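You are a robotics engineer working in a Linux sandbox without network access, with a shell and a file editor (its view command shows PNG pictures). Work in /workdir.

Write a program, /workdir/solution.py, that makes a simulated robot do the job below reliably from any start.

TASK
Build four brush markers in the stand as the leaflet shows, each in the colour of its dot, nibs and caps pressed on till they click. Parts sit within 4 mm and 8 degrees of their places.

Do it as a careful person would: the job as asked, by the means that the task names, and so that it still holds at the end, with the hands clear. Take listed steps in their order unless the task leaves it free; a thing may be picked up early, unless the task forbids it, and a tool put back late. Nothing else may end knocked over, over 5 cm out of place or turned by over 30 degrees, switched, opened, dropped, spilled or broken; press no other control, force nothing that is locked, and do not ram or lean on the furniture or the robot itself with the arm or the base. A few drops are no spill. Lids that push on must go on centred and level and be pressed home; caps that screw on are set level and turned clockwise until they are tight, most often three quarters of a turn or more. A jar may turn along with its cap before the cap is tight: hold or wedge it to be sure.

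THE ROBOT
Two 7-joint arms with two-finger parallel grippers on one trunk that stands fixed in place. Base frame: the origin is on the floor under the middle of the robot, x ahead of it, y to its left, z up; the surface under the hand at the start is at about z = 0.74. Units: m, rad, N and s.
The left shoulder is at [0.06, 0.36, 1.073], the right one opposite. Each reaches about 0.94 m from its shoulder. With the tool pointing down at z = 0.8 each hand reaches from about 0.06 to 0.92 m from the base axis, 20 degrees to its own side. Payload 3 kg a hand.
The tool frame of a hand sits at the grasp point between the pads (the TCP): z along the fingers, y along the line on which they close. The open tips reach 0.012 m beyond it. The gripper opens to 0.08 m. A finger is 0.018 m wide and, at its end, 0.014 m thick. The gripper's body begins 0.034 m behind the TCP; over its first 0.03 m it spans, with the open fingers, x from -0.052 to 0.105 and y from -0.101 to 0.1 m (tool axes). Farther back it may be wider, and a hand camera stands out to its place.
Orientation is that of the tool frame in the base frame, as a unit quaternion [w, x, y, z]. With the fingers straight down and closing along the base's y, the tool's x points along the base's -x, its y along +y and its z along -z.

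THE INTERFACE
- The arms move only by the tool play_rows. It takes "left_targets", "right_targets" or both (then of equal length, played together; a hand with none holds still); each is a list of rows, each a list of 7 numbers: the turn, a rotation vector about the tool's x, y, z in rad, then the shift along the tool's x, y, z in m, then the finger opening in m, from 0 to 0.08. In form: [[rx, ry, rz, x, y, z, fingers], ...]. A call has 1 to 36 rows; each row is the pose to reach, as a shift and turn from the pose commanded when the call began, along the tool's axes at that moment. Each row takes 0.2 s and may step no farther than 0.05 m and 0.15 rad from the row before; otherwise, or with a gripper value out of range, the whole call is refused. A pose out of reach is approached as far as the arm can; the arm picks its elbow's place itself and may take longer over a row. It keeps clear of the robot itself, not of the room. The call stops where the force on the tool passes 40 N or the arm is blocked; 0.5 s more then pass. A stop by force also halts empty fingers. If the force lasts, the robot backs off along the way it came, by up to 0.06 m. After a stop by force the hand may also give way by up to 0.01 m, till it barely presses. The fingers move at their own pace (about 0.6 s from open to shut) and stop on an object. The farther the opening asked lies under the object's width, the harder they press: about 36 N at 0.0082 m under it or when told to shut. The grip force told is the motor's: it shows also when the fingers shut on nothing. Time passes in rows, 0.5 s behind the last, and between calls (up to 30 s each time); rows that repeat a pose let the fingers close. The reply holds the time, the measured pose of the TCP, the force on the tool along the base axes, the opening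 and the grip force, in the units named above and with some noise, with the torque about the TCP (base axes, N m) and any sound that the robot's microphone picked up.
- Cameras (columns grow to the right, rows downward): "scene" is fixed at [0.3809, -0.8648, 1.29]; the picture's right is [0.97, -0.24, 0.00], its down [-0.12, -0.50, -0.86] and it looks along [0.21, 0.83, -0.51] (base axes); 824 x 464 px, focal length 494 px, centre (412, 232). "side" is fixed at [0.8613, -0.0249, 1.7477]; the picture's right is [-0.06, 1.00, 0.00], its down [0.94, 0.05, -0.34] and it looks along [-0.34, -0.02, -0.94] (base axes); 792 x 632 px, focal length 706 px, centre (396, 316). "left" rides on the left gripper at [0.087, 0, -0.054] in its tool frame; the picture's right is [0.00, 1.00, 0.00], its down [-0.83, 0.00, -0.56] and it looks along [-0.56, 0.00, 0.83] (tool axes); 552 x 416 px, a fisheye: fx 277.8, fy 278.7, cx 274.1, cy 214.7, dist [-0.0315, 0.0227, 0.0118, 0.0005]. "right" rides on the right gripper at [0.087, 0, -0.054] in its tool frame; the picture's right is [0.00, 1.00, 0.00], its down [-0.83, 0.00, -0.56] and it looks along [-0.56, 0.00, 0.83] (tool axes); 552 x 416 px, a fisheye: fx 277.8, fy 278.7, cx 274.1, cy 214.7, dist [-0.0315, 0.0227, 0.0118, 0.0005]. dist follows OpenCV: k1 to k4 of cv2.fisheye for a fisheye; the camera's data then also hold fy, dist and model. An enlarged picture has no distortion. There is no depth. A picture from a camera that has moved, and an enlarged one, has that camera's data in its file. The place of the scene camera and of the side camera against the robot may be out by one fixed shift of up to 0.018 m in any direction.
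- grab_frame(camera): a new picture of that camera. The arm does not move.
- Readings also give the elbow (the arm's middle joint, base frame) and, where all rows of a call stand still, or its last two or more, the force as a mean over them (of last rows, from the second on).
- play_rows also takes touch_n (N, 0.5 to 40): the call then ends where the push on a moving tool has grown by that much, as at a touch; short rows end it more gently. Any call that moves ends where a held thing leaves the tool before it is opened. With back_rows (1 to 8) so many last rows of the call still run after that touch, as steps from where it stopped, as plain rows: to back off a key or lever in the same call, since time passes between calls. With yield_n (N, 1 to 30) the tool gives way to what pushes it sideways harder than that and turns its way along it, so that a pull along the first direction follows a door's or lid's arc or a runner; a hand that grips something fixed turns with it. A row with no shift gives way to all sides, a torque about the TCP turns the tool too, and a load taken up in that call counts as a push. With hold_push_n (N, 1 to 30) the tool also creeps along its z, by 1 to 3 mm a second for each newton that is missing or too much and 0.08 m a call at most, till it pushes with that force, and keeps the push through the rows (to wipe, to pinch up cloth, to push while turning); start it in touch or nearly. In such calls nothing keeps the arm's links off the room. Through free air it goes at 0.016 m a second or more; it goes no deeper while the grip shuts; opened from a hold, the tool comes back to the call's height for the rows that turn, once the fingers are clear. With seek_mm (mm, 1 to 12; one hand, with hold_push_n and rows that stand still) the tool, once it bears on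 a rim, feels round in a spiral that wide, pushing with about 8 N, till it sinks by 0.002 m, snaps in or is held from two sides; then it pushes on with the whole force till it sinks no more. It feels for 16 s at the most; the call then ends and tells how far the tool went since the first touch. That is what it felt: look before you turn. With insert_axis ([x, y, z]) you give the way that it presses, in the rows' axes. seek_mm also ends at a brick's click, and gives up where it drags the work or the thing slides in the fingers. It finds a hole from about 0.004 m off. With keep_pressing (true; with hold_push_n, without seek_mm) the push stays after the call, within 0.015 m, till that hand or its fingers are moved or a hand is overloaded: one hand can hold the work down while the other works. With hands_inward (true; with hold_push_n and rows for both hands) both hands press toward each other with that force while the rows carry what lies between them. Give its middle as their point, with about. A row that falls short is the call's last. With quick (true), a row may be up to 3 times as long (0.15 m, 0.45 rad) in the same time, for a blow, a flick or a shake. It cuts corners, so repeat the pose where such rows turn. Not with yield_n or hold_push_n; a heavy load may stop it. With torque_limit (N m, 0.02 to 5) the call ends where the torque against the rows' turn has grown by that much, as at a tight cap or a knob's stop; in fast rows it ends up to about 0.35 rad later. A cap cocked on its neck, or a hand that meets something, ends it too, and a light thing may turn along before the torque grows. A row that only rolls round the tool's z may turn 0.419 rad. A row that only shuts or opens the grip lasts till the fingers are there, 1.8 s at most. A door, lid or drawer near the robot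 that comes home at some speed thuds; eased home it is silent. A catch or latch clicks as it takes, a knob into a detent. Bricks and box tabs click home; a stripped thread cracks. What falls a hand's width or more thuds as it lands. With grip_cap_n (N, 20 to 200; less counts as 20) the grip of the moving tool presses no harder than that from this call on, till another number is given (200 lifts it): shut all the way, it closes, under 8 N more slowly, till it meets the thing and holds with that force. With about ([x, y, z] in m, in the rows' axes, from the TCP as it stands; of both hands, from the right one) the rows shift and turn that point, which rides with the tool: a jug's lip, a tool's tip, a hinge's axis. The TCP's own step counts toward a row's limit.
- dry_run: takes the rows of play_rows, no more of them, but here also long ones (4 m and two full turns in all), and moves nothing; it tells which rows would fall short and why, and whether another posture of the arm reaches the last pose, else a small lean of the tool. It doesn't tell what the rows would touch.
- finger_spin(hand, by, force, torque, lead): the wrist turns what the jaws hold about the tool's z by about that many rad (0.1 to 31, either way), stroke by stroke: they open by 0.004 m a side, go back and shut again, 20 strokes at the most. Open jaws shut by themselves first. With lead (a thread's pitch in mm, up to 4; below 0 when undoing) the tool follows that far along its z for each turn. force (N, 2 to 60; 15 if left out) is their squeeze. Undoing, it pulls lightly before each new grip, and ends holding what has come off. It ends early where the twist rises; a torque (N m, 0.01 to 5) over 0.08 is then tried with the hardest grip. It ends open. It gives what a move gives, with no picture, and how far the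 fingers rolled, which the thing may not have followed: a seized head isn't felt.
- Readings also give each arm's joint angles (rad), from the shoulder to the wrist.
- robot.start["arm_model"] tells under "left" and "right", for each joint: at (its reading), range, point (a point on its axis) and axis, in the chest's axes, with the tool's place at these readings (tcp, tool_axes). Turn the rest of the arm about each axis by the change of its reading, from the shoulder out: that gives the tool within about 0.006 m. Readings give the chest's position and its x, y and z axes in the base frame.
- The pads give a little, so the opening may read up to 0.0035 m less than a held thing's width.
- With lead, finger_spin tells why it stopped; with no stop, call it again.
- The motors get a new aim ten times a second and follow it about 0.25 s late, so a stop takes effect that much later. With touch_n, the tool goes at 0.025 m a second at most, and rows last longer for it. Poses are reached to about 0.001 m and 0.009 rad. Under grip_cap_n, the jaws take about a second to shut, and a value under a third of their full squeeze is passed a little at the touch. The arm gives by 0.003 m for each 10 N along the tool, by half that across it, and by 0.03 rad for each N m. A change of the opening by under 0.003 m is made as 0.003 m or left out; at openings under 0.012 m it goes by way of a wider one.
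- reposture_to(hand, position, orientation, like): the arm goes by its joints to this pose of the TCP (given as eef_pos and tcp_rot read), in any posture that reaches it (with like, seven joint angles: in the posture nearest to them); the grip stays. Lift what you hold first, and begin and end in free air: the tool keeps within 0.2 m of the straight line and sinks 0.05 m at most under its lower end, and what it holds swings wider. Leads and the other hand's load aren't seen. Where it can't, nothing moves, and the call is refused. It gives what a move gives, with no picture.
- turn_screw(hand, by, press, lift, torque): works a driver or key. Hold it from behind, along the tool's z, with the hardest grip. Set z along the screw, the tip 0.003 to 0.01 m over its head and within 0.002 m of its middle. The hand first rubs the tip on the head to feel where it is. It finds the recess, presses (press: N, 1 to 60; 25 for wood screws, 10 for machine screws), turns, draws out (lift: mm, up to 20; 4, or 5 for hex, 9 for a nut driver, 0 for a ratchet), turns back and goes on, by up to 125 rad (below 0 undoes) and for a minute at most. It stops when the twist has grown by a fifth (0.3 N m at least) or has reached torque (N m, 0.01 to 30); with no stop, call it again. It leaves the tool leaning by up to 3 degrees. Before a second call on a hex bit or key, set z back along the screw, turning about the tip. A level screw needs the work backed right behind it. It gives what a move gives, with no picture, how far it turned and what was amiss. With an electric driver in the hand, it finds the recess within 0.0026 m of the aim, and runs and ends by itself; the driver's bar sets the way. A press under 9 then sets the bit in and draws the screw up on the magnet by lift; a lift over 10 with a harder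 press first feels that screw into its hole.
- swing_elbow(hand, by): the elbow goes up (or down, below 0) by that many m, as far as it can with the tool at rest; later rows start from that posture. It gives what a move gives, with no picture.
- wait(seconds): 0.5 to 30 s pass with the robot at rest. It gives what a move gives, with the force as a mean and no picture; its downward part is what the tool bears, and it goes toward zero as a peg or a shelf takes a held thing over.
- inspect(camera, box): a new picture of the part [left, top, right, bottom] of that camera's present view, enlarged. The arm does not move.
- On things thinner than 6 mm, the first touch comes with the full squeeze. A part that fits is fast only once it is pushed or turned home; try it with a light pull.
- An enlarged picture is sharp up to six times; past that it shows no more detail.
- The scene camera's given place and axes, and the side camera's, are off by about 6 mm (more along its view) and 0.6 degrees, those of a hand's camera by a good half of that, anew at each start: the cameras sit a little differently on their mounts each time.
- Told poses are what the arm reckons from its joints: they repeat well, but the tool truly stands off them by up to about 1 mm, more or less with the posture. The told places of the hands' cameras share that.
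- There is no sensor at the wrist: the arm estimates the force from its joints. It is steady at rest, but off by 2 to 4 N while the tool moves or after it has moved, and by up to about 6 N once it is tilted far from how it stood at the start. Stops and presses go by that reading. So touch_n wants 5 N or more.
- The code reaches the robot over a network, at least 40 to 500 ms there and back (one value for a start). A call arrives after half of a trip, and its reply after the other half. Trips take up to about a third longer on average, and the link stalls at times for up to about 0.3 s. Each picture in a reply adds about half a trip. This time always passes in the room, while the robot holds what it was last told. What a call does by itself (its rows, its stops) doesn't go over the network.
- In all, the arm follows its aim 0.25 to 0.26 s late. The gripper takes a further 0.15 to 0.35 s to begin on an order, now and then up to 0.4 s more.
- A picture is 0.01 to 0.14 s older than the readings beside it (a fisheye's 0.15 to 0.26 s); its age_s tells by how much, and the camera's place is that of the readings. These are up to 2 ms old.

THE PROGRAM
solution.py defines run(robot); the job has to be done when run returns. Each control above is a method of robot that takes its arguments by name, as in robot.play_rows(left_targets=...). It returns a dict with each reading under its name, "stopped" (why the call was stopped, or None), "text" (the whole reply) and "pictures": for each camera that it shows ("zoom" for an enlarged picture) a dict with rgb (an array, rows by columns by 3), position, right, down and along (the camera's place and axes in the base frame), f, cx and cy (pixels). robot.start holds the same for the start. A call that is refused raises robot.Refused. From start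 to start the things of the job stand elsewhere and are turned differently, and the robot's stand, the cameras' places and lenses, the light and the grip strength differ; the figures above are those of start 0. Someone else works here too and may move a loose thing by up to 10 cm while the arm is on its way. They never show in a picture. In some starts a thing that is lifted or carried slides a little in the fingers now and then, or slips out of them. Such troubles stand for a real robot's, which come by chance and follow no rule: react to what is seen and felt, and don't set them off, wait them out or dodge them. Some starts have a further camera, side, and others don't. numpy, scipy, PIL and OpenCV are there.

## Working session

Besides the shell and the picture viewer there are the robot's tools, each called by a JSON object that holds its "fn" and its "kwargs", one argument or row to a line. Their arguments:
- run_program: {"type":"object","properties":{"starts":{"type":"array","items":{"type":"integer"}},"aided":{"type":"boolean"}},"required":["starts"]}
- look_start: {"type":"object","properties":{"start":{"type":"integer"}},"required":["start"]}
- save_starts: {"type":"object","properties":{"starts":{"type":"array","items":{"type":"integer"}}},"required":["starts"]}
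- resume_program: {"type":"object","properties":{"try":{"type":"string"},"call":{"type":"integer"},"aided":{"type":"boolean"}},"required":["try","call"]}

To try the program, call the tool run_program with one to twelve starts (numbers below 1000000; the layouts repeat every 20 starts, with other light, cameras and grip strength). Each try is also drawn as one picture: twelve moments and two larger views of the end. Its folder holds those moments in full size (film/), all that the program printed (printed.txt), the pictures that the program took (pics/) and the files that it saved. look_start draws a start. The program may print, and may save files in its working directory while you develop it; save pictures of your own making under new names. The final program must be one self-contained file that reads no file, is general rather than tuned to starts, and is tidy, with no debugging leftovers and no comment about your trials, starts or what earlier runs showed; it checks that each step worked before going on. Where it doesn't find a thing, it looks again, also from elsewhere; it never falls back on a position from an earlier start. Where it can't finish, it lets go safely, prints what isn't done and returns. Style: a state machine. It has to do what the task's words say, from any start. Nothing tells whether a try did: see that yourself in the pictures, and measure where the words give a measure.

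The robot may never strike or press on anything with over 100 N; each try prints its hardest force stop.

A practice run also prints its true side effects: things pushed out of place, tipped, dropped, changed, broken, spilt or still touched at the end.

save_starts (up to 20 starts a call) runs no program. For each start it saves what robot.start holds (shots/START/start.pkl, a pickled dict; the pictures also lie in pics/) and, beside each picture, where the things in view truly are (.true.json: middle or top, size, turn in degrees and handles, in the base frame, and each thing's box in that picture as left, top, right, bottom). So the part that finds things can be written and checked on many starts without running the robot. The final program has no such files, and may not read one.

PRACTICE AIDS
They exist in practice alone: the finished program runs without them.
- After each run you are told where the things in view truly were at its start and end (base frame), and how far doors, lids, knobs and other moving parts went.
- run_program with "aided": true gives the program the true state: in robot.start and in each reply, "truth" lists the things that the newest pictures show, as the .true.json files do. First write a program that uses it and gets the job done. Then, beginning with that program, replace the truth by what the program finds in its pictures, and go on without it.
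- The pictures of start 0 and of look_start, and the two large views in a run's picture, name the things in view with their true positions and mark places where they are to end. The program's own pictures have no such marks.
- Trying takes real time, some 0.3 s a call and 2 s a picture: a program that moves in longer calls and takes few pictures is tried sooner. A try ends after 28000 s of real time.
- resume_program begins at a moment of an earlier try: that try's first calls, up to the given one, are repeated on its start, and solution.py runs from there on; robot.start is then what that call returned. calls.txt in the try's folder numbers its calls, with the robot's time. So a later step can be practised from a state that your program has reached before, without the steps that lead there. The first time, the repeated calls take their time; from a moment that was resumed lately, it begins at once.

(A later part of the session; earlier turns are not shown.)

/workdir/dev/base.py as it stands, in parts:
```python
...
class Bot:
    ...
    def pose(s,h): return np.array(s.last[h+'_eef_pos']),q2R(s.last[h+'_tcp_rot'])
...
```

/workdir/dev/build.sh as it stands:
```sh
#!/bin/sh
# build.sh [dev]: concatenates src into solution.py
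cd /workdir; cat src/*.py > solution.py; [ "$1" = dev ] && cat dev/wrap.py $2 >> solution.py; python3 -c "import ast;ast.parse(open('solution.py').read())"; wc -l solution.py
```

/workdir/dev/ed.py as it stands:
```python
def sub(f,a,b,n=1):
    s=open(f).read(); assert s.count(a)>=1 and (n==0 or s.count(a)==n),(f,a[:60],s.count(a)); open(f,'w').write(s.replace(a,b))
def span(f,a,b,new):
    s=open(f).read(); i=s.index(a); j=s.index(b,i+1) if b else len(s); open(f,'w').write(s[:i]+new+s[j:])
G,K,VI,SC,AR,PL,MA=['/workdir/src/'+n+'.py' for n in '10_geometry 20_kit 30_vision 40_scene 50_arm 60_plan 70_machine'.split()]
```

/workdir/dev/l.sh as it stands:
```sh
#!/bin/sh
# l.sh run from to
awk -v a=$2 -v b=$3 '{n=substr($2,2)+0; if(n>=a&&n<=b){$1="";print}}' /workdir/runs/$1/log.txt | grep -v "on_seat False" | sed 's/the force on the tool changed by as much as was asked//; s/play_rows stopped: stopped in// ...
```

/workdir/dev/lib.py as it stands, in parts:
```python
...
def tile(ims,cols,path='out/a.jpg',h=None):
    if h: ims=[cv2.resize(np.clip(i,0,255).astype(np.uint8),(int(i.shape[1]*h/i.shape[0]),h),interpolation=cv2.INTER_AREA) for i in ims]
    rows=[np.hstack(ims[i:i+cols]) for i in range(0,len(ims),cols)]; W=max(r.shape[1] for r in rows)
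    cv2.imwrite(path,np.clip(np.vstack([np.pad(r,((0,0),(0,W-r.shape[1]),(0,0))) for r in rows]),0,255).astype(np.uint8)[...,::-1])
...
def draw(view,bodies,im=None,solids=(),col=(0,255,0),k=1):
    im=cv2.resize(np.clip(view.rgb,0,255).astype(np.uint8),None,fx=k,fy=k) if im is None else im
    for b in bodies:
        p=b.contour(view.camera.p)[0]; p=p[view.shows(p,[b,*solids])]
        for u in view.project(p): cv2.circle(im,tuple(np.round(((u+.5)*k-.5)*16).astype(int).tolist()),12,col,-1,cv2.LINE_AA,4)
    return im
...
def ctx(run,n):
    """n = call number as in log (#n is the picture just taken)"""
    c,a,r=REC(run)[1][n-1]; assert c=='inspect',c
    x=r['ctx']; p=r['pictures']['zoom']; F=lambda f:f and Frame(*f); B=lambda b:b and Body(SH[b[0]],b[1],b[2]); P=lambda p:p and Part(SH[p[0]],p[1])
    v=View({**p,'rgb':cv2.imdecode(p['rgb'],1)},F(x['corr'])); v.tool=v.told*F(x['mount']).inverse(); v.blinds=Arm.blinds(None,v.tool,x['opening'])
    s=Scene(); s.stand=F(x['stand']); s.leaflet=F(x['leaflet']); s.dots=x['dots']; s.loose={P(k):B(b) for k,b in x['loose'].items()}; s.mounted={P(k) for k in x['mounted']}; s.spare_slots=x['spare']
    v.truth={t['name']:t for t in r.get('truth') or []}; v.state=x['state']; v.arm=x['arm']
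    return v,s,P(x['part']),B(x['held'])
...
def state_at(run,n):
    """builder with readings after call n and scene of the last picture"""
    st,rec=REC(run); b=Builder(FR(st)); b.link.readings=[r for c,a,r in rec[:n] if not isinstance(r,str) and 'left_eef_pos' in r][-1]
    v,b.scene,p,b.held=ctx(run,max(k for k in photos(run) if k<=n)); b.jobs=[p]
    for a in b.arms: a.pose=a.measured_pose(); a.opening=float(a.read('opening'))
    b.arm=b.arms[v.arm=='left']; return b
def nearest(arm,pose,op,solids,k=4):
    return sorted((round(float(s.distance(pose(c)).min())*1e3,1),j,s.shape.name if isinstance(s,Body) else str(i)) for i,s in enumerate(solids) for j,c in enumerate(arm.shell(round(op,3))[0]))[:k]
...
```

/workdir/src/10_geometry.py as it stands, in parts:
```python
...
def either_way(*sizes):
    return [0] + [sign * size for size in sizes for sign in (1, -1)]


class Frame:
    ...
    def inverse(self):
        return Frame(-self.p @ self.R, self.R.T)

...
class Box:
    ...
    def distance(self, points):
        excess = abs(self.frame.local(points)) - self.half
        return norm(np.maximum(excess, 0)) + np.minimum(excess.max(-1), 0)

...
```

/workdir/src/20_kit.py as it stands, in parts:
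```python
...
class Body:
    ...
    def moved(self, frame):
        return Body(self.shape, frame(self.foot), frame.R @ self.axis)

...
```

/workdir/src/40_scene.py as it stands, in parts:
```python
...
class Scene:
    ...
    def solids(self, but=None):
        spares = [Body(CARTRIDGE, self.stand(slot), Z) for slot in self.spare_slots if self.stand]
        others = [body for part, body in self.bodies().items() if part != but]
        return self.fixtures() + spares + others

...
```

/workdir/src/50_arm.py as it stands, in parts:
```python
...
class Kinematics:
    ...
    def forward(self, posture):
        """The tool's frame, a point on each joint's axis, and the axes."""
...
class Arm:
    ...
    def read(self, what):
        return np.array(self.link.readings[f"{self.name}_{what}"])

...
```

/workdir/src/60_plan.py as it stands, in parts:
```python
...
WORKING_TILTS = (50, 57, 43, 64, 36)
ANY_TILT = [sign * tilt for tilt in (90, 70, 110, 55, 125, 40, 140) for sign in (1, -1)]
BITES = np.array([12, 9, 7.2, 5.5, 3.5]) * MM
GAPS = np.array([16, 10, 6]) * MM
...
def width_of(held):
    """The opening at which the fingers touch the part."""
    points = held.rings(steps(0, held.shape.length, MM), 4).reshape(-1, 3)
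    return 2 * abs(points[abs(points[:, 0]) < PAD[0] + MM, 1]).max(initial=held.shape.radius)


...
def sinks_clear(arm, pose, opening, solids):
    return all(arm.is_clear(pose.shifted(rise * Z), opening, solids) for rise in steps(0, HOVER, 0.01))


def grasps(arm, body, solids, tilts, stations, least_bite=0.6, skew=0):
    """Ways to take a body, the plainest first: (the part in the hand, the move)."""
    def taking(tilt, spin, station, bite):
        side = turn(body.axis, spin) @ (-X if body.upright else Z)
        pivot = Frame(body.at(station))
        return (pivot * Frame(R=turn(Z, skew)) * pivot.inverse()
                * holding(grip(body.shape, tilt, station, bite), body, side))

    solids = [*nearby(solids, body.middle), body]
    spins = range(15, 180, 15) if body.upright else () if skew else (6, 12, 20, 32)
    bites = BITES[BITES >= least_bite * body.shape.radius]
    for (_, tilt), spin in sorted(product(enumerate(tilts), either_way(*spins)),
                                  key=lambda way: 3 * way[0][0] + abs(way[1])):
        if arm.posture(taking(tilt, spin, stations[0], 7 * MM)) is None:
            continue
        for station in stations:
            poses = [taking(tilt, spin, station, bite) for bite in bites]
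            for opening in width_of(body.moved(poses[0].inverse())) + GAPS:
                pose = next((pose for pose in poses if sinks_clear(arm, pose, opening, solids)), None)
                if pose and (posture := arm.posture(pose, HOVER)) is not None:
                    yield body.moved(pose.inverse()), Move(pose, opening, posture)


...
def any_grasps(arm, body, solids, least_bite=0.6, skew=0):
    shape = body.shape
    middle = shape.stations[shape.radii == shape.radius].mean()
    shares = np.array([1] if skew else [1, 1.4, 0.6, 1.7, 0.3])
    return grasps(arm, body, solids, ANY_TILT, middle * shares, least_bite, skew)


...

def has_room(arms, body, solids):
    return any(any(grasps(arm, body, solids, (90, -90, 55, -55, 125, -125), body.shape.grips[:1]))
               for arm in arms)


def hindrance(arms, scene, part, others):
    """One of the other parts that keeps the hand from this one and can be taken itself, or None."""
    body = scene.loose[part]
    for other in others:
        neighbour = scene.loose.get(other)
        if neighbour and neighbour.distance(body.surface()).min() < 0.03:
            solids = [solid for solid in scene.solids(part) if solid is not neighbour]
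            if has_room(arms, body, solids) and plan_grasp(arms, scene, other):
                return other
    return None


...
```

```bash
cd /workdir; python3 - <<'E'
exec(open('dev/ed.py').read())
sub(PL,'''ANY_TILT = [sign * tilt for tilt in (90, 70, 110, 55, 125, 40, 140) for sign in (1, -1)]''','''ANY_TILT = [sign * (90 - lean) for lean in either_way(12, 22, 29, 36, 43, 50) for sign in (1, -1)]''')
sub(PL,'''            for opening in width_of(body.moved(poses[0].inverse())) + GAPS:
''','''            openings = width_of(body.moved(poses[0].inverse())) + GAPS
            if not sinks_clear(arm, poses[-1], openings[-1], solids):
                continue
            for opening in openings:
''')
span(PL,'def has_room(','def hindrance(','''def has_room(arms, body, solids):
    return any(any(any_grasps(arm, body, solids)) for arm in arms)


''')
E
(python3 dev/p1.py 0 1 2 3 4 5 6 7 8 9 10 11 12 > out/p1a.txt 2>&1 &  python3 dev/p1.py 13 14 15 16 17 18 19 > out/p1b.txt 2>&1; wait); cat out/p1a.txt out/p1b.txt | sed 's/leaf.*//; s/| | //; s/ [rl]\*\?,[rl]\*\? / /g; s/ [rl]\*\?,[rl]\*\? / /g'; sh dev/build.sh dev
```

```text
0 r*,HIND(3s) r*,SQ40(4s) r6* | r*E,r*E | 20s 
1 SHOVE20@90(9s),SHOVE20@180(7s) | r*,r* | 19s 
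2 r,SQ55(4s) r*,HIND(4s) | r*,r | 12s 
3 r*,SHOVE20@0(11s) | r*E,r*E r*E,r*E r*E,r*E | 36s 
4 r*,SQ55(5s) r SQ25(4s),SQ25(4s) | r,r | 16s 
5 r*,r* | SQ25(4s),SQ25(4s) | 11s 
6 r* SQ40(5s),SQ25(4s) | SQ25(5s),SQ25(5s) | 20s 
7 r,r | r,r | 3s 
8 SQ25(4s),SQ25(4s) | r,r | 12s 
9 SQ25(4s),r | r* | 9s 
10 SQ55(5s),r* | r,r* | 9s 
11 SQ25(3s),r | r,r | 6s 
12 SHOVE20@0(9s),r* | r,r* | 13s 
13 r*,r | l,l-6 | 3s 
14 r,r | l*E,l*E SQ25(3s),SQ25(3s) | 12s 
15 SHOVE20@90(9s),SHOVE20@90(9s) r12 | r,r | 21s 
16 SQ55(4s),FAIL(43s) | r*E,r*E | 58s 
17 SQ25(4s),SQ25(4s) r SQ40(4s),r* SQ55(4s),SHOVE20@90(11s) | r,r | 31s 
18 r,HIND(4s) SHOVE90@0(29s),SHOVE55@180(25s) | r,r | 67s 
19 SHOVE55@150(27s),SQ55(8s) HIND(5s),r* | r,r | 42s 
1859 solution.py
```

```bash
cd /workdir; sh dev/build.sh dev; grep -c "def plan_squaring" solution.py
```

```text
1859 solution.py
1
```

{"fn": "run_program", "kwargs": {
  "starts": [24,26,34,36,37,38],
  "aided": true
}}

```text
start 24: the program ran to its end; ended at 1208 s after 631 calls; force stops 0; side effects: none; picture: runs/015_start24/film.png
truly, at the start (base frame, m): pink marker barrel middle [0.406, 0.219, 0.77], turned 90.0 degrees; pink ink cartridge middle [0.55, 0.149, 0.8], turned 90.0 degrees; yellow marker barrel middle [0.406, 0.109, 0.77], turned 90.0 degrees; yellow ink cartridge middle [0.55, 0.281, 0.8], turned 90.0 degrees; teal marker barrel middle [0.406, 0.274, 0.77], turned 90.0 degrees; teal ink cartridge middle [0.55, 0.105, 0.8], turned 90.0 degrees; purple marker barrel middle [0.406, 0.164, 0.77], turned 90.0 degrees; purple ink cartridge middle [0.55, 0.237, 0.8], turned 90.0 degrees; pink brush nib middle [0.369, -0.007, 0.76], turned 164.0 degrees; pink marker cap middle [0.475, -0.581, 0.751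], turned 91.0 degrees; yellow brush nib middle [0.617, -0.424, 0.761], turned -70.0 degrees; yellow marker cap middle [0.333, -0.286, 0.763], turned -8.0 degrees; teal brush nib middle [0.475, -0.248, 0.761], turned 59.0 degrees; teal marker cap middle [0.596, -0.242, 0.763], turned -159.0 degrees; purple brush nib middle [0.391, -0.366, 0.761], turned 65.0 degrees; purple marker cap middle [0.575, -0.397, 0.763], turned 125.0 degrees
truly, at the end (base frame, m): pink marker barrel middle [0.499, 0.007, 0.803], turned 108.0 degrees; pink ink cartridge middle [0.499, 0.007, 0.816], turned 82.0 degrees; yellow marker barrel middle [0.499, -0.051, 0.803], turned 105.0 degrees; yellow ink cartridge middle [0.499, -0.051, 0.816], turned 83.0 degrees; teal marker barrel middle [0.498, -0.109, 0.803], turned 106.0 degrees; teal ink cartridge middle [0.497, -0.109, 0.816], turned 108.0 degrees; purple marker barrel middle [0.499, -0.168, 0.803], turned 105.0 degrees; purple ink cartridge middle [0.499, -0.168, 0.816], turned 105.0 degrees; pink brush nib middle [0.499, 0.007, 0.862], turned -105.0 degrees; pink marker cap middle [0.499, 0.007, 0.864], turned 22.0 degrees; yellow brush nib middle [0.499, -0.051, 0.862], turned 165.0 degrees; yellow marker cap middle [0.355, -0.004, 0.763], turned -83.0 degrees; teal brush nib middle [0.498, -0.109, 0.862], turned 163.0 degrees; teal marker cap middle [0.498, -0.109, 0.864], turned 135.0 degrees; purple brush nib middle [0.499, -0.168, 0.862], turned 106.0 degrees; purple marker cap middle [0.499, -0.168, 0.864], turned -164.0 degrees
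The pink marker is built.
Not done: the yellow marker lacks its cap.
The teal marker is built.
The purple marker is built.
Trouble: the yellow cap: it didn't go in.

start 26: the program ran to its end; ended at 940 s after 494 calls; force stops 0; side effects: none; picture: runs/015_start26/film.png
truly, at the start (base frame, m): pink marker barrel middle [0.506, 0.418, 0.77], turned 90.0 degrees; pink ink cartridge middle [0.65, 0.349, 0.8], turned 90.0 degrees; yellow marker barrel middle [0.506, 0.308, 0.77], turned 90.0 degrees; yellow ink cartridge middle [0.65, 0.481, 0.8], turned 90.0 degrees; teal marker barrel middle [0.506, 0.473, 0.77], turned 90.0 degrees; teal ink cartridge middle [0.65, 0.305, 0.8], turned 90.0 degrees; purple marker barrel middle [0.506, 0.363, 0.77], turned 90.0 degrees; purple ink cartridge middle [0.65, 0.437, 0.8], turned 90.0 degrees; pink brush nib middle [0.511, 0.178, 0.76], turned 145.0 degrees; pink marker cap middle [0.723, -0.149, 0.762], turned 88.0 degrees; yellow brush nib middle [0.458, 0.055, 0.76], turned -115.0 degrees; yellow marker cap middle [0.523, 0.084, 0.763], turned 38.0 degrees; teal brush nib middle [0.735, -0.186, 0.752], turned 56.0 degrees; teal marker cap middle [0.478, -0.189, 0.763], turned 32.0 degrees; purple brush nib middle [0.497, -0.126, 0.761], turned 83.0 degrees; purple marker cap middle [0.484, -0.039, 0.763], turned -150.0 degrees
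truly, at the end (base frame, m): pink marker barrel middle [0.598, 0.207, 0.803], turned 103.0 degrees; pink ink cartridge middle [0.598, 0.208, 0.816], turned 91.0 degrees; yellow marker barrel middle [0.598, 0.15, 0.803], turned 103.0 degrees; yellow ink cartridge middle [0.598, 0.149, 0.816], turned 97.0 degrees; teal marker barrel middle [0.598, 0.091, 0.803], turned 106.0 degrees; teal ink cartridge middle [0.598, 0.092, 0.816], turned 107.0 degrees; purple marker barrel middle [0.598, 0.033, 0.803], turned 102.0 degrees; purple ink cartridge middle [0.599, 0.034, 0.816], turned 101.0 degrees; pink brush nib middle [0.598, 0.207, 0.862], turned -134.0 degrees; pink marker cap middle [0.598, 0.207, 0.864], turned -165.0 degrees; yellow brush nib middle [0.598, 0.15, 0.862], turned -165.0 degrees; yellow marker cap middle [0.598, 0.15, 0.864], turned -105.0 degrees; teal brush nib middle [0.598, 0.091, 0.862], turned 165.0 degrees; teal marker cap middle [0.598, 0.091, 0.864], turned -165.0 degrees; purple brush nib middle [0.598, 0.033, 0.862], turned 174.0 degrees; purple marker cap middle [0.598, 0.033, 0.864], turned -166.0 degrees
The pink marker is built.
The yellow marker is built.
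The teal marker is built.
The purple marker is built.

start 34: the program ran to its end; ended at 1255 s after 575 calls; force stops 0; side effects: none; picture: runs/015_start34/film.png
truly, at the start (base frame, m): pink marker barrel middle [0.606, 0.369, 0.77], turned 90.0 degrees; pink ink cartridge middle [0.75, 0.299, 0.8], turned 90.0 degrees; yellow marker barrel middle [0.606, 0.259, 0.77], turned 90.0 degrees; yellow ink cartridge middle [0.75, 0.431, 0.8], turned 90.0 degrees; teal marker barrel middle [0.606, 0.424, 0.77], turned 90.0 degrees; teal ink cartridge middle [0.75, 0.255, 0.8], turned 90.0 degrees; purple marker barrel middle [0.606, 0.314, 0.77], turned 90.0 degrees; purple ink cartridge middle [0.75, 0.387, 0.8], turned 90.0 degrees; pink brush nib middle [0.523, -0.063, 0.761], turned 176.0 degrees; pink marker cap middle [0.909, -0.127, 0.751], turned 142.0 degrees; yellow brush nib middle [0.675, -0.17, 0.76], turned -149.0 degrees; yellow marker cap middle [0.845, 0.025, 0.751], turned 6.0 degrees; teal brush nib middle [0.786, -0.222, 0.761], turned 89.0 degrees; teal marker cap middle [0.525, 0.024, 0.763], turned -79.0 degrees; purple brush nib middle [0.584, -0.287, 0.761], turned -15.0 degrees; purple marker cap middle [0.784, -0.291, 0.763], turned -40.0 degrees
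truly, at the end (base frame, m): pink marker barrel middle [0.698, 0.158, 0.803], turned 102.0 degrees; pink ink cartridge middle [0.698, 0.158, 0.816], turned 93.0 degrees; yellow marker barrel middle [0.698, 0.1, 0.803], turned 101.0 degrees; yellow ink cartridge middle [0.698, 0.1, 0.816], turned 91.0 degrees; teal marker barrel middle [0.698, 0.041, 0.803], turned 101.0 degrees; teal ink cartridge middle [0.698, 0.042, 0.816], turned 101.0 degrees; purple marker barrel middle [0.698, -0.017, 0.803], turned 101.0 degrees; purple ink cartridge middle [0.698, -0.016, 0.816], turned 91.0 degrees; pink brush nib middle [0.698, 0.158, 0.862], turned -159.0 degrees; pink marker cap middle [0.909, -0.127, 0.751], turned 142.0 degrees; yellow brush nib middle [0.698, 0.1, 0.862], turned 165.0 degrees; yellow marker cap middle [0.845, 0.025, 0.751], turned 6.0 degrees; teal brush nib middle [0.698, 0.041, 0.862], turned 161.0 degrees; teal marker cap middle [0.698, 0.041, 0.864], turned 123.0 degrees; purple brush nib middle [0.698, -0.017, 0.862], turned 0.0 degrees; purple marker cap middle [0.698, -0.017, 0.864], turned 54.0 degrees
Not done: the pink marker lacks its cap.
Not done: the yellow marker lacks its cap.
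The teal marker is built.
The purple marker is built.
Trouble: the yellow cap: the fingers met something on the way down.
Trouble: the pink cap: it wasn't where it had been seen.

start 36: the program ran to its end; ended at 902 s after 524 calls; force stops 0; side effects: none; picture: runs/015_start36/film.png
truly, at the start (base frame, m): pink marker barrel middle [0.606, 0.268, 0.77], turned 90.0 degrees; pink ink cartridge middle [0.75, 0.199, 0.8], turned 90.0 degrees; yellow marker barrel middle [0.606, 0.158, 0.77], turned 90.0 degrees; yellow ink cartridge middle [0.75, 0.331, 0.8], turned 90.0 degrees; teal marker barrel middle [0.606, 0.323, 0.77], turned 90.0 degrees; teal ink cartridge middle [0.75, 0.155, 0.8], turned 90.0 degrees; purple marker barrel middle [0.606, 0.213, 0.77], turned 90.0 degrees; purple ink cartridge middle [0.75, 0.287, 0.8], turned 90.0 degrees; pink brush nib middle [0.802, -0.104, 0.761], turned -76.0 degrees; pink marker cap middle [0.579, -0.213, 0.762], turned 82.0 degrees; yellow brush nib middle [0.577, -0.284, 0.761], turned -104.0 degrees; yellow marker cap middle [0.799, -0.245, 0.762], turned 123.0 degrees; teal brush nib middle [0.769, 0.047, 0.761], turned 22.0 degrees; teal marker cap middle [0.518, -0.099, 0.762], turned 117.0 degrees; purple brush nib middle [0.788, -0.156, 0.761], turned -97.0 degrees; purple marker cap middle [0.812, -0.059, 0.762], turned 30.0 degrees
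truly, at the end (base frame, m): pink marker barrel middle [0.698, 0.058, 0.803], turned 105.0 degrees; pink ink cartridge middle [0.698, 0.058, 0.816], turned 90.0 degrees; yellow marker barrel middle [0.698, -0.001, 0.803], turned 102.0 degrees; yellow ink cartridge middle [0.698, -0.001, 0.816], turned 98.0 degrees; teal marker barrel middle [0.698, -0.059, 0.803], turned 102.0 degrees; teal ink cartridge middle [0.698, -0.059, 0.816], turned 102.0 degrees; purple marker barrel middle [0.698, -0.117, 0.803], turned 105.0 degrees; purple ink cartridge middle [0.697, -0.117, 0.816], turned 90.0 degrees; pink brush nib middle [0.698, 0.058, 0.862], turned 165.0 degrees; pink marker cap middle [0.698, 0.058, 0.864], turned 165.0 degrees; yellow brush nib middle [0.698, -0.001, 0.862], turned 152.0 degrees; yellow marker cap middle [0.698, -0.001, 0.864], turned 164.0 degrees; teal brush nib middle [0.698, -0.059, 0.862], turned 164.0 degrees; teal marker cap middle [0.698, -0.059, 0.864], turned -165.0 degrees; purple brush nib middle [0.698, -0.117, 0.862], turned 172.0 degrees; purple marker cap middle [0.698, -0.117, 0.864], turned -165.0 degrees
The pink marker is built.
The yellow marker is built.
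The teal marker is built.
The purple marker is built.

start 37: the program ran to its end; ended at 924 s after 535 calls; force stops 0; side effects: none; picture: runs/015_start37/film.png
truly, at the start (base frame, m): pink marker barrel middle [0.556, 0.368, 0.77], turned 90.0 degrees; pink ink cartridge middle [0.7, 0.299, 0.8], turned 90.0 degrees; yellow marker barrel middle [0.556, 0.258, 0.77], turned 90.0 degrees; yellow ink cartridge middle [0.7, 0.431, 0.8], turned 90.0 degrees; teal marker barrel middle [0.556, 0.423, 0.77], turned 90.0 degrees; teal ink cartridge middle [0.7, 0.255, 0.8], turned 90.0 degrees; purple marker barrel middle [0.556, 0.313, 0.77], turned 90.0 degrees; purple ink cartridge middle [0.7, 0.387, 0.8], turned 90.0 degrees; pink brush nib middle [0.647, -0.129, 0.761], turned 172.0 degrees; pink marker cap middle [0.752, -0.281, 0.763], turned 2.0 degrees; yellow brush nib middle [0.578, -0.014, 0.76], turned 142.0 degrees; yellow marker cap middle [0.629, -0.268, 0.763], turned 143.0 degrees; teal brush nib middle [0.557, -0.348, 0.752], turned 3.0 degrees; teal marker cap middle [0.762, 0.106, 0.762], turned -108.0 degrees; purple brush nib middle [0.572, 0.071, 0.761], turned 132.0 degrees; purple marker cap middle [0.497, 0.021, 0.763], turned -171.0 degrees
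truly, at the end (base frame, m): pink marker barrel middle [0.648, 0.157, 0.803], turned 104.0 degrees; pink ink cartridge middle [0.647, 0.157, 0.816], turned 102.0 degrees; yellow marker barrel middle [0.648, 0.1, 0.803], turned 111.0 degrees; yellow ink cartridge middle [0.647, 0.1, 0.816], turned 89.0 degrees; teal marker barrel middle [0.648, 0.041, 0.803], turned 105.0 degrees; teal ink cartridge middle [0.648, 0.041, 0.816], turned 105.0 degrees; purple marker barrel middle [0.648, -0.016, 0.803], turned 105.0 degrees; purple ink cartridge middle [0.648, -0.017, 0.816], turned 90.0 degrees; pink brush nib middle [0.648, 0.157, 0.862], turned 166.0 degrees; pink marker cap middle [0.648, 0.157, 0.864], turned -170.0 degrees; yellow brush nib middle [0.648, 0.1, 0.862], turned 166.0 degrees; yellow marker cap middle [0.648, 0.1, 0.864], turned 45.0 degrees; teal brush nib middle [0.648, 0.041, 0.862], turned -115.0 degrees; teal marker cap middle [0.648, 0.041, 0.864], turned -166.0 degrees; purple brush nib middle [0.648, -0.016, 0.862], turned -165.0 degrees; purple marker cap middle [0.648, -0.016, 0.864], turned 159.0 degrees
The pink marker is built.
The yellow marker is built.
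The teal marker is built.
The purple marker is built.

start 38: the program ran to its end; ended at 1021 s after 519 calls; force stops 0; side effects: none; picture: runs/015_start38/film.png
truly, at the start (base frame, m): pink marker barrel middle [0.456, 0.268, 0.77], turned 90.0 degrees; pink ink cartridge middle [0.6, 0.199, 0.8], turned 90.0 degrees; yellow marker barrel middle [0.456, 0.158, 0.77], turned 90.0 degrees; yellow ink cartridge middle [0.6, 0.331, 0.8], turned 90.0 degrees; teal marker barrel middle [0.456, 0.323, 0.77], turned 90.0 degrees; teal ink cartridge middle [0.6, 0.155, 0.8], turned 90.0 degrees; purple marker barrel middle [0.456, 0.213, 0.77], turned 90.0 degrees; purple ink cartridge middle [0.6, 0.287, 0.8], turned 90.0 degrees; pink brush nib middle [0.69, -0.194, 0.748], turned -7.0 degrees; pink marker cap middle [0.435, -0.349, 0.763], turned 57.0 degrees; yellow brush nib middle [0.409, -0.235, 0.76], turned -54.0 degrees; yellow marker cap middle [0.364, -0.196, 0.763], turned -151.0 degrees; teal brush nib middle [0.391, -0.35, 0.761], turned -24.0 degrees; teal marker cap middle [0.655, -0.201, 0.763], turned -152.0 degrees; purple brush nib middle [0.507, -0.205, 0.76], turned 102.0 degrees; purple marker cap middle [0.624, -0.075, 0.763], turned 41.0 degrees
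truly, at the end (base frame, m): pink marker barrel middle [0.548, 0.057, 0.803], turned 106.0 degrees; pink ink cartridge middle [0.548, 0.057, 0.816], turned 84.0 degrees; yellow marker barrel middle [0.548, -0.001, 0.803], turned 102.0 degrees; yellow ink cartridge middle [0.548, -0.001, 0.816], turned 91.0 degrees; teal marker barrel middle [0.548, -0.059, 0.803], turned 102.0 degrees; teal ink cartridge middle [0.548, -0.059, 0.816], turned 102.0 degrees; purple marker barrel middle [0.548, -0.116, 0.803], turned 103.0 degrees; purple ink cartridge middle [0.548, -0.117, 0.816], turned 103.0 degrees; pink brush nib middle [0.548, 0.057, 0.862], turned 124.0 degrees; pink marker cap middle [0.548, 0.057, 0.864], turned -160.0 degrees; yellow brush nib middle [0.548, -0.001, 0.862], turned -165.0 degrees; yellow marker cap middle [0.548, -0.001, 0.864], turned 178.0 degrees; teal brush nib middle [0.548, -0.059, 0.862], turned 161.0 degrees; teal marker cap middle [0.548, -0.059, 0.864], turned 99.0 degrees; purple brush nib middle [0.548, -0.116, 0.862], turned -165.0 degrees; purple marker cap middle [0.548, -0.116, 0.864], turned -165.0 degrees
The pink marker is built.
The yellow marker is built.
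The teal marker is built.
The purple marker is built.
```

```bash
cd /workdir; python3 dev/s.py 015 | cut -c1-1300
```

```text
== 015_start24 1207.6 #631 END real 1593 cpu 211 snaps 7 12-24N ref 23 #593held0.5
   #98 ye.bar stop ; #100 ye.bar REC:it didn't go in; #105 ye.bar stop ; #107 ye.bar REC:it didn't go in; #185 ye.car NOROUTE; #254 pu.nib stop ; #275 te.nib LAY_DOWN; #345 pi.nib SQUARE; #399 pu.cap LAY_DOWN; #424 pu.cap stop ; #443 te.cap LAY_DOWN; #443 te.cap NOROUTE; #454 te.cap NOROUTE; #465 te.cap NOROUTE; #465 te.cap NOROUTE; #480 te.cap stop ; #502 ye.cap NOROUTE; #502 ye.cap NOROUTE; #502 ye.cap NOROUTE; #502 ye.cap NOROUTE; #502 ye.cap REC:the right arm has no clear way; #502 ye.cap NOROUTE; #502 ye.cap NOROUTE; #502 ye.cap NOROUTE; #502 ye.cap NOROUTE; #502 ye.cap REC:the right arm has no clear way; #502 ye.cap NOROUTE; #502 ye.cap NOROUTE; #502 ye.cap NOROUTE; #502 ye.cap NOROUTE
== 015_start26 939.7 #494 END real 1192 cpu 67 snaps 8 11-20N ref 13 
   #255 te.nib LAY_DOWN; #279 te.nib stop ; #324 pi.nib SQUARE; #426 ye.cap SQUARE
== 015_start34 1254.7 #575 END real 1931 cpu 739 snaps 6 11-21N ref 7 
   #153 te.car REC:it wasn't where it had been seen; #153 te.car SEARCH; #254 te.nib LAY_DOWN; #412 ye.cap stop ; #414 ye.cap REC:the fingers met something on the way down; #423 ye.cap stop ; #425 ye.cap REC:the fingers met something on the way down; #433 ye.cap stop ; #435 ye.cap REC:the fingers met something on the way down; #444 ye.cap stop ; #446 ye.cap REC:the fingers met something on the way down; #455 ye.cap stop ; #457 ye.cap REC:the fingers met something on the way down; #465 ye.cap stop ; #467 ye.cap REC:the fingers met something on the way down; #476 ye.cap stop ; #478 ye.cap REC:the fingers met something on the way down; #487 ye.cap stop ; #489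 ye.cap REC:the fingers met something on the way down; #497 ye.cap stop ; #499 ye.cap REC:the fingers met something on the way down; #508 ye.cap stop ; #510 ye.cap REC:the fingers met something on the way down; #519 ye.cap stop ; #521 ye.cap REC:the fingers met something on the way down; #521 ye.cap GIV:the fingers met something on the way down; #525 pi.cap REC:it wasn't where it had been seen; #525 pi.cap SEARCH; #529 pi.cap REC:it wasn't where it had been seen; #529 pi.cap SEARCH
== 015_start36 902.2 #524 END real 1153 cpu 78 snaps 8 13-22N ref 8 #409seat0.46
   #214 pu.nib LAY_DOWN; #244 pu.nib stop ; #266 te.nib LAY_DOWN; #305 ye.nib REC:it was gone when the hand got there; #305 ye.nib SEARCH; #344 pi.nib LAY_DOWN; #386 pu.cap LAY_DOWN; #463 ye.cap LAY_DOWN
== 015_start37 923.6 #535 END real 1165 cpu 82 snaps 8 9-23N ref 7 
   #126 pi.bar stop ; #128 pi.bar REC:it didn't go in; #133 pi.bar stop ; #135 pi.bar REC:it didn't go in; #232 pu.nib SQUARE; #323 ye.nib LAY_DOWN; #359 pi.nib SHOVE; #373 pi.nib LAY_DOWN; #446 te.cap LAY_DOWN
== 015_start38 1020.5 #519 END real 1248 cpu 107 snaps 8 14-22N ref 13 
   #239 te.nib HINDRANCE; #248 te.nib LAY_DOWN; #310 pi.nib HINDRANCE; #319 pi.nib LAY_DOWN; #327 pi.nib SHOVE; #331 pi.nib stop ; #334 pi.nib SHOVE; #347 pi.nib LAY_DOWN; #402 te.cap stop ; #453 pu.cap LAY_DOWN
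```

```bash
cd /workdir; sh dev/l.sh 015_start24 90 114 | cut -c1-1500; echo; sh dev/l.sh 015_start37 120 142 | cut -c1-1400; echo; sh dev/l.sh 015_start24 497 580 | sed 's/#502 NOROUTE|//g' | cut -c1-4500
```

```text
 #91 left got tilt 57.0 st 47.0 bite 7.2 y 0.0 open 0.0184 q [0.7, 0.4, -0.1, 2.3, 0.4, 1.1, 0.2]| #91 CARRY| #91 route l up 0.21 down 0.24 dq 1.7| #94 ALIGN| #96 held 0.84 tilt 55.9 st 49.0 bite 7.0 y 0.2 vs truth [-1.5, -1.1, -0.1] -1deg| #96 seat 0.98 [-0.0, -1.0, -0.4] held-seat [1.2, 0.8, 39.7]| #97 INSERT| #98  row 3 (left hand): ; the c heard: None F [-1.5, -0.1, -1.3]| #99 sink short 22.7 F [-1.6, -0.4, -1.3]| #100 RECOVER yellow barrel it didn't go in| #100 CARRY| #100 route l up 0.00 down 0.00 dq 0.0| #101 ALIGN| #103 held 0.84 tilt 55.7 st 49.0 bite 7.0 y 0.2 vs truth [-0.9, -1.1, 0.3] -1deg| #103 seat 0.98 [-0.2, -0.9, -0.3] held-seat [0.5, 0.9, 41.0]| #104 INSERT| #105  row 3 (left hand): ; the c heard: None F [-1.7, -0.2, -0.7]| #106 sink short 22.8 F [-1.7, -0.1, -1.2]| #107 RECOVER yellow barrel it didn't go in| #107 CARRY| #107 route l up 0.00 down 0.00 dq 0.0| #108 ALIGN| #110 held 0.84 tilt 55.7 st 49.0 bite 6.9 y 0.2 vs truth [-1.1, -1.1, 0.1] 0deg| #110 seat 0.99 [-0.0, -1.1, -0.5] held-seat [0.8, 1.2, 40.9]| #111 INSERT| #112 sink short 0.0 F [1.7, -1.1, -1.4]| #112 RELEASE| #114 CHECK|

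 #122 ALIGN| #124 held 0.91 tilt 49.8 st 49.4 bite 12.1 y -0.8 vs truth [-0.1, -0.5, 0.5] -1deg| #124 seat 0.92 [-0.3, 0.6, -1.2] held-seat [0.4, -1.6, 42.6]| #125 INSERT| #126  row 3 (left hand): ; the c heard: None F [1.0, -0.8, -1.0]| #127 sink short 23.1 F [0.5, -0.3, -1.6]| #128 RECOVER pink barrel it didn't go in| #128 CARRY| #128 route l up 0.00 down 0.00 dq 0.1| #129 ALIGN| #131 held 0.91 tilt 49.9 st 49.4 bite 12.1 y -0.8 vs truth [-0.9, -0.9, 0.8] -1deg| #131 seat 0.91 [-0.4, 0.5, -1.2] held-seat [0.6, -0.8, 41.9]| #132 INSERT| #133  row 3 (left hand): ; the c heard: None F [0.7, -0.8, -0.1]| #134 sink short 23.6 F [1.3, -0.1, -0.2]| #135 RECOVER pink barrel it didn't go in| #135 CARRY| #135 route l up 0.00 down 0.00 dq 0.1| #136 ALIGN| #138 held 0.91 tilt 50.0 st 49.4 bite 12.1 y -0.8 vs truth [-0.9, -1.0, 0.9] -1deg| #138 seat 0.91 [-0.3, 0.3, -0.9] held-seat [0.8, -1.0, 41.7]| #139 INSERT| #140 sink short 0.0 F [1.5, 0.6, 0.8]| #140 RELEASE| #142 CHECK|

 #499 confirm True ye.cap95 vs truth [-0.7, -0.0, -0.5] 0deg| #499 REACH_DOWN| #500 sink short 0.0 F [-0.4, 2.4, 2.4]| #500 GRASP| #502 right got tilt 50.0 st 29.0 bite 9.0 y -0.0 open 0.0202 q [-1.2, 0.7, 0.7, 2.6, -2.5, -0.3, -2.7]| #502 CARRY|  #502 route r up 0.00 down 0.00 dq 0.2|  #502 route r up 0.00 down 0.00 dq 0.3| #502 route r up 0.00 down 0.00 dq 0.3|  #502 route r up 0.00 down 0.00 dq 0.5| #502 route r up 0.00 down 0.00 dq 0.5|  #502 route r up 0.00 down 0.00 dq 0.6| #502 RECOVER yellow cap the right arm has no clear way| #502 CARRY|  #502 route r up 0.00 down 0.00 dq 0.2|  #502 route r up 0.00 down 0.00 dq 0.3| #502 route r up 0.00 down 0.00 dq 0.3|  #502 route r up 0.00 down 0.00 dq 0.5| #502 route r up 0.00 down 0.00 dq 0.5|  #502 route r up 0.00 down 0.00 dq 0.6| #502 RECOVER yellow cap the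 right arm has no clear way| #502 CARRY|  #502 route r up 0.00 down 0.00 dq 0.2|  #502 route r up 0.00 down 0.00 dq 0.3| #502 route r up 0.00 down 0.00 dq 0.3|  #502 route r up 0.00 down 0.00 dq 0.5| #502 route r up 0.00 down 0.00 dq 0.5|  #502 route r up 0.00 down 0.00 dq 0.6| #502 RECOVER yellow cap the right arm has no clear way| #502 CARRY|  #502 route r up 0.00 down 0.00 dq 0.2|  #502 route r up 0.00 down 0.00 dq 0.3| #502 route r up 0.00 down 0.00 dq 0.3|  #502 route r up 0.00 down 0.00 dq 0.5| #502 route r up 0.00 down 0.00 dq 0.5|  #502 route r up 0.00 down 0.00 dq 0.6| #502 RECOVER yellow cap the right arm has no clear way| #502 CARRY|  #502 route r up 0.00 down 0.00 dq 0.2|  #502 route r up 0.00 down 0.00 dq 0.3| #502 route r up 0.00 down 0.00 dq 0.3|  #502 route r up 0.00 down 0.00 dq 0.5| #502 route r up 0.00 down 0.00 dq 0.5|  #502 route r up 0.00 down 0.00 dq 0.6| #502 RECOVER yellow cap the right arm has no clear way| #502 CARRY|  #502 route r up 0.00 down 0.00 dq 0.2|  #502 route r up 0.00 down 0.00 dq 0.3| #502 route r up 0.00 down 0.00 dq 0.3|  #502 route r up 0.00 down 0.00 dq 0.5| #502 route r up 0.00 down 0.00 dq 0.5|  #502 route r up 0.00 down 0.00 dq 0.6| #502 RECOVER yellow cap the right arm has no clear way| #502 CARRY|  #502 route r up 0.00 down 0.00 dq 0.2|  #502 route r up 0.00 down 0.00 dq 0.3| #502 route r up 0.00 down 0.00 dq 0.3|  #502 route r up 0.00 down 0.00 dq 0.5| #502 route r up 0.00 down 0.00 dq 0.5|  #502 route r up 0.00 down 0.00 dq 0.6| #502 RECOVER yellow cap the right arm has no clear way| #502 CARRY|  #502 route r up 0.00 down 0.00 dq 0.2|  #502 route r up 0.00 down 0.00 dq 0.3| #502 route r up 0.00 down 0.00 dq 0.3|  #502 route r up 0.00 down 0.00 dq 0.5| #502 route r up 0.00 down 0.00 dq 0.5|  #502 route r up 0.00 down 0.00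 dq 0.6| #502 RECOVER yellow cap the right arm has no clear way| #502 CARRY|  #502 route r up 0.00 down 0.00 dq 0.2|  #502 route r up 0.00 down 0.00 dq 0.3| #502 route r up 0.00 down 0.00 dq 0.3|  #502 route r up 0.00 down 0.00 dq 0.5| #502 route r up 0.00 down 0.00 dq 0.5|  #502 route r up 0.00 down 0.00 dq 0.6| #502 RECOVER yellow cap the right arm has no clear way| #502 CARRY|  #502 route r up 0.00 down 0.00 dq 0.2|  #502 route r up 0.00 down 0.00 dq 0.3| #502 route r up 0.00 down 0.00 dq 0.3|  #502 route r up 0.00 down 0.00 dq 0.5| #502 route r up 0.00 down 0.00 dq 0.5|  #502 route r up 0.00 down 0.00 dq 0.6| #502 RECOVER yellow cap the right arm has no clear way| #502 LAY_DOWN| #502 route r up 0.06 down 0.06 dq 2.3| #504 refused reposture_to| #505 refused reposture_to| #508 refused reposture_to| #512 sink short 0.0 F [-0.4, -0.2, 2.9]| #514 LOCATE| #514 route r up 0.00 down 0.00 dq 2.6| #516 r saw ye.cap97 vs truth [-5.2, -0.1, -0.5] 0deg| #516 CHOOSE| #516 APPROACH| #517 route r up 0.00 down 0.00 dq 0.6| #520 confirm True ye.cap67 vs truth [-5.1, 0.1, -0.5] 0deg| #520 REACH_DOWN| #521 sink short 0.0 F [-0.6, 0.4, 2.2]| #521 GRASP| #523 right got tilt 57.0 st 29.0 bite 9.0 y -0.0 open 0.0198 q [0.1, 0.2, 0.2, 2.6, 0.2, 0.9, 0.2]| #523 CARRY| #523 NOROUTE| #523 route r up 0.00 down 0.00 dq 0.3| #523 NOROUTE| #523 route r up 0.00 down 0.00 dq 0.2| #523 route r up 0.00 down 0.00 dq 0.6| #523 route r up 0.27 down 0.27 dq 2.3| #523 route r up 0.00 down 0.00 dq 0.3| #526 refused reposture_to| #530 refused reposture_to| #531 refused reposture_to| #533 refused reposture_to| #534 ALIGN| #536 held 0.87 tilt 56.3 st 30.9 bite 10.3 y 0.2 vs truth [-1.1, -0.5, -5.4] -179deg| #536 seat 0.68 [1.2, -0.6, -0.4] held-seat [-1.9, 0.2, 38.5]| #538 held 0.87 tilt 55.9 st 31.1 bite 10.5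 y 0.1 vs truth [-1.3, -0.4, -5.9] -179deg| #538 seat 0.78 [1.5, -0.6, -0.7] held-
```

```bash
cd /workdir; sh dev/l.sh 015_start34 404 436 | cut -c1-1500; sh dev/l.sh 015_start34 521 535 | cut -c1-700; python3 - <<'E'
exec(open('dev/lib.py').read())
R='015_start34'
ims=[]
for RR,n in ((R,411),(R,525),(R,527),('015_start24',516),('015_start24',520),('015_start24',536)):
    v,s,p,h=ctx(RR,n); ims.append(draw(v,[s.loose[p]] if p in s.loose and n!=516 else []))
tile(ims,3,h=420)
for n in (412,423,433,444):
    b=state_at(R,n); a=b.arm; q=a.read('joint angles'); j=a.kinematics.forward(q)[1]
    print(a.name,a.pose.p,a.pose.R[:,2],a.pose.R[:,0],q,nearest(a,a.pose,a.opening,b.scene.solids(),3),[round(min(s.distance(x) for s in b.scene.solids()),3) for x in (j[4],j[6])])
E
```

```text
 #406 r saw ye.cap72 vs truth [-1.1, -0.5, -0.1] 0deg| #406 CHOOSE| #406 APPROACH| #406 route r up 0.00 down 0.00 dq 1.9| #408 route l up 0.00 down 0.00 dq 2.0| #411 confirm True ye.cap99 vs truth [0.8, 0.6, 0.1] 0deg| #411 REACH_DOWN| #412  row 6 (left hand): the arm was blocked (forearm on something outside); the comm heard: None F [-0.1, 0.2, -1.9]| #413 sink short 41.4 F [-0.7, 2.5, -2.7]| #414 RECOVER yellow cap the fingers met something on the way down| #414 LOCATE| #414 route l up 0.03 down 0.12 dq 2.6| #418 l saw ye.cap77 vs truth [0.2, -1.0, 0.1] 0deg| #418 CHOOSE| #418 APPROACH| #418 route l up 0.00 down 0.15 dq 2.7| #422 confirm True ye.cap99 vs truth [1.0, 0.5, 0.1] 0deg| #422 REACH_DOWN| #423  row 5 (left hand): the arm was blocked (forearm on something outside); the comm heard: None F [-0.5, 1.4, -1.6]| #424 sink short 43.6 F [-0.1, 0.4, -2.0]| #425 RECOVER yellow cap the fingers met something on the way down| #425 LOCATE| #425 route l up 0.00 down 0.09 dq 1.9| #428 l saw ye.cap94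 vs truth [-0.3, 0.0, 0.1] 0deg| #428 CHOOSE| #428 APPROACH| #428 route l up 0.09 down 0.00 dq 1.9| #432 confirm True ye.cap98 vs truth [0.7, 0.6, 0.1] 0deg| #432 REACH_DOWN| #433  row 6 (left hand): the arm was blocked (forearm on something outside); the comm heard: None F [-0.8, 0.7, -0.8]| #434 sink short 41.7 F [0.6, 0.4, -0.4]| #435 RECOVER yellow cap the fingers met something on the way down| #435 LOCATE| #435 route l up 0.03 down 0.12 dq 2.6|
 #521 RECOVER yellow cap the fingers met something on the way down| #521 GIVE_UP the fingers met something on the way down| #521 NEXT_PART pink cap| #521 LOCATE| #521 route l up 0.06 down 0.18 dq 2.8| #525 l saw pi.cap52| #525 RECOVER pink cap it wasn't where it had been seen| #525 LOCATE| #525 SEARCH| #525 route l up 0.00 down 0.00 dq 0.3| #527 l saw pi.cap87 vs truth [-8.7, -0.5, 7.1] 0deg| #527 LOCATE| #527 route l up 0.00 down 0.00 dq 0.3| #529 l saw pi.cap51| #529 RECOVER pink cap it wasn't where it had been seen| #529 LOCATE| #529 SEARCH| #529 route l up 0.00 down 0.00 dq 0.3| #531 l saw pi.cap84 ye.cap51 vs truth [-9.6, 0.7, 6.9] 0deg| #531 LOCATE| #531 route l up 0.00 down 0.09 dq 1.
left [0.8511 0.0212 0.7969] [ 0.4966  0.0443 -0.8669] [0.8607 0.1038 0.4983] [ 0.489  1.279 -0.119  0.873 -0.298  0.565 -2.328] [(21.0, 0, 'cap'), (25.8, 1, 'cap'), (30.6, 11, 'cap')] [np.float64(0.059), np.float64(0.096)]
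left [0.8519 0.021  0.7991] [ 0.5031  0.0312 -0.8637] [0.8596 0.0847 0.5038] [ 0.48   1.271 -0.106  0.887 -0.309  0.545 -2.347] [(22.9, 0, 'cap'), (27.4, 1, 'cap'), (32.3, 11, 'cap')] [np.float64(0.06), np.float64(0.096)]
left [0.8508 0.0212 0.7972] [ 0.497   0.0398 -0.8668] [0.8617 0.0948 0.4984] [ 0.518  1.276 -0.175  0.888 -0.216  0.55  -2.37 ] [(20.9, 0, 'cap'), (26.0, 1, 'cap'), (30.9, 11, 'cap')] [np.float64(0.058), np.float64(0.095)]
left [0.8513 0.0208 0.7971] [ 0.4957  0.0358 -0.8678] [0.8634 0.0877 0.4968] [ 0.529  1.283 -0.195  0.88  -0.176  0.55  -2.398] [(20.9, 0, 'cap'), (25.5, 1, 'cap'), (31.8, 11, 'cap')] [np.float64(0.057), np.float64(0.096)]
```

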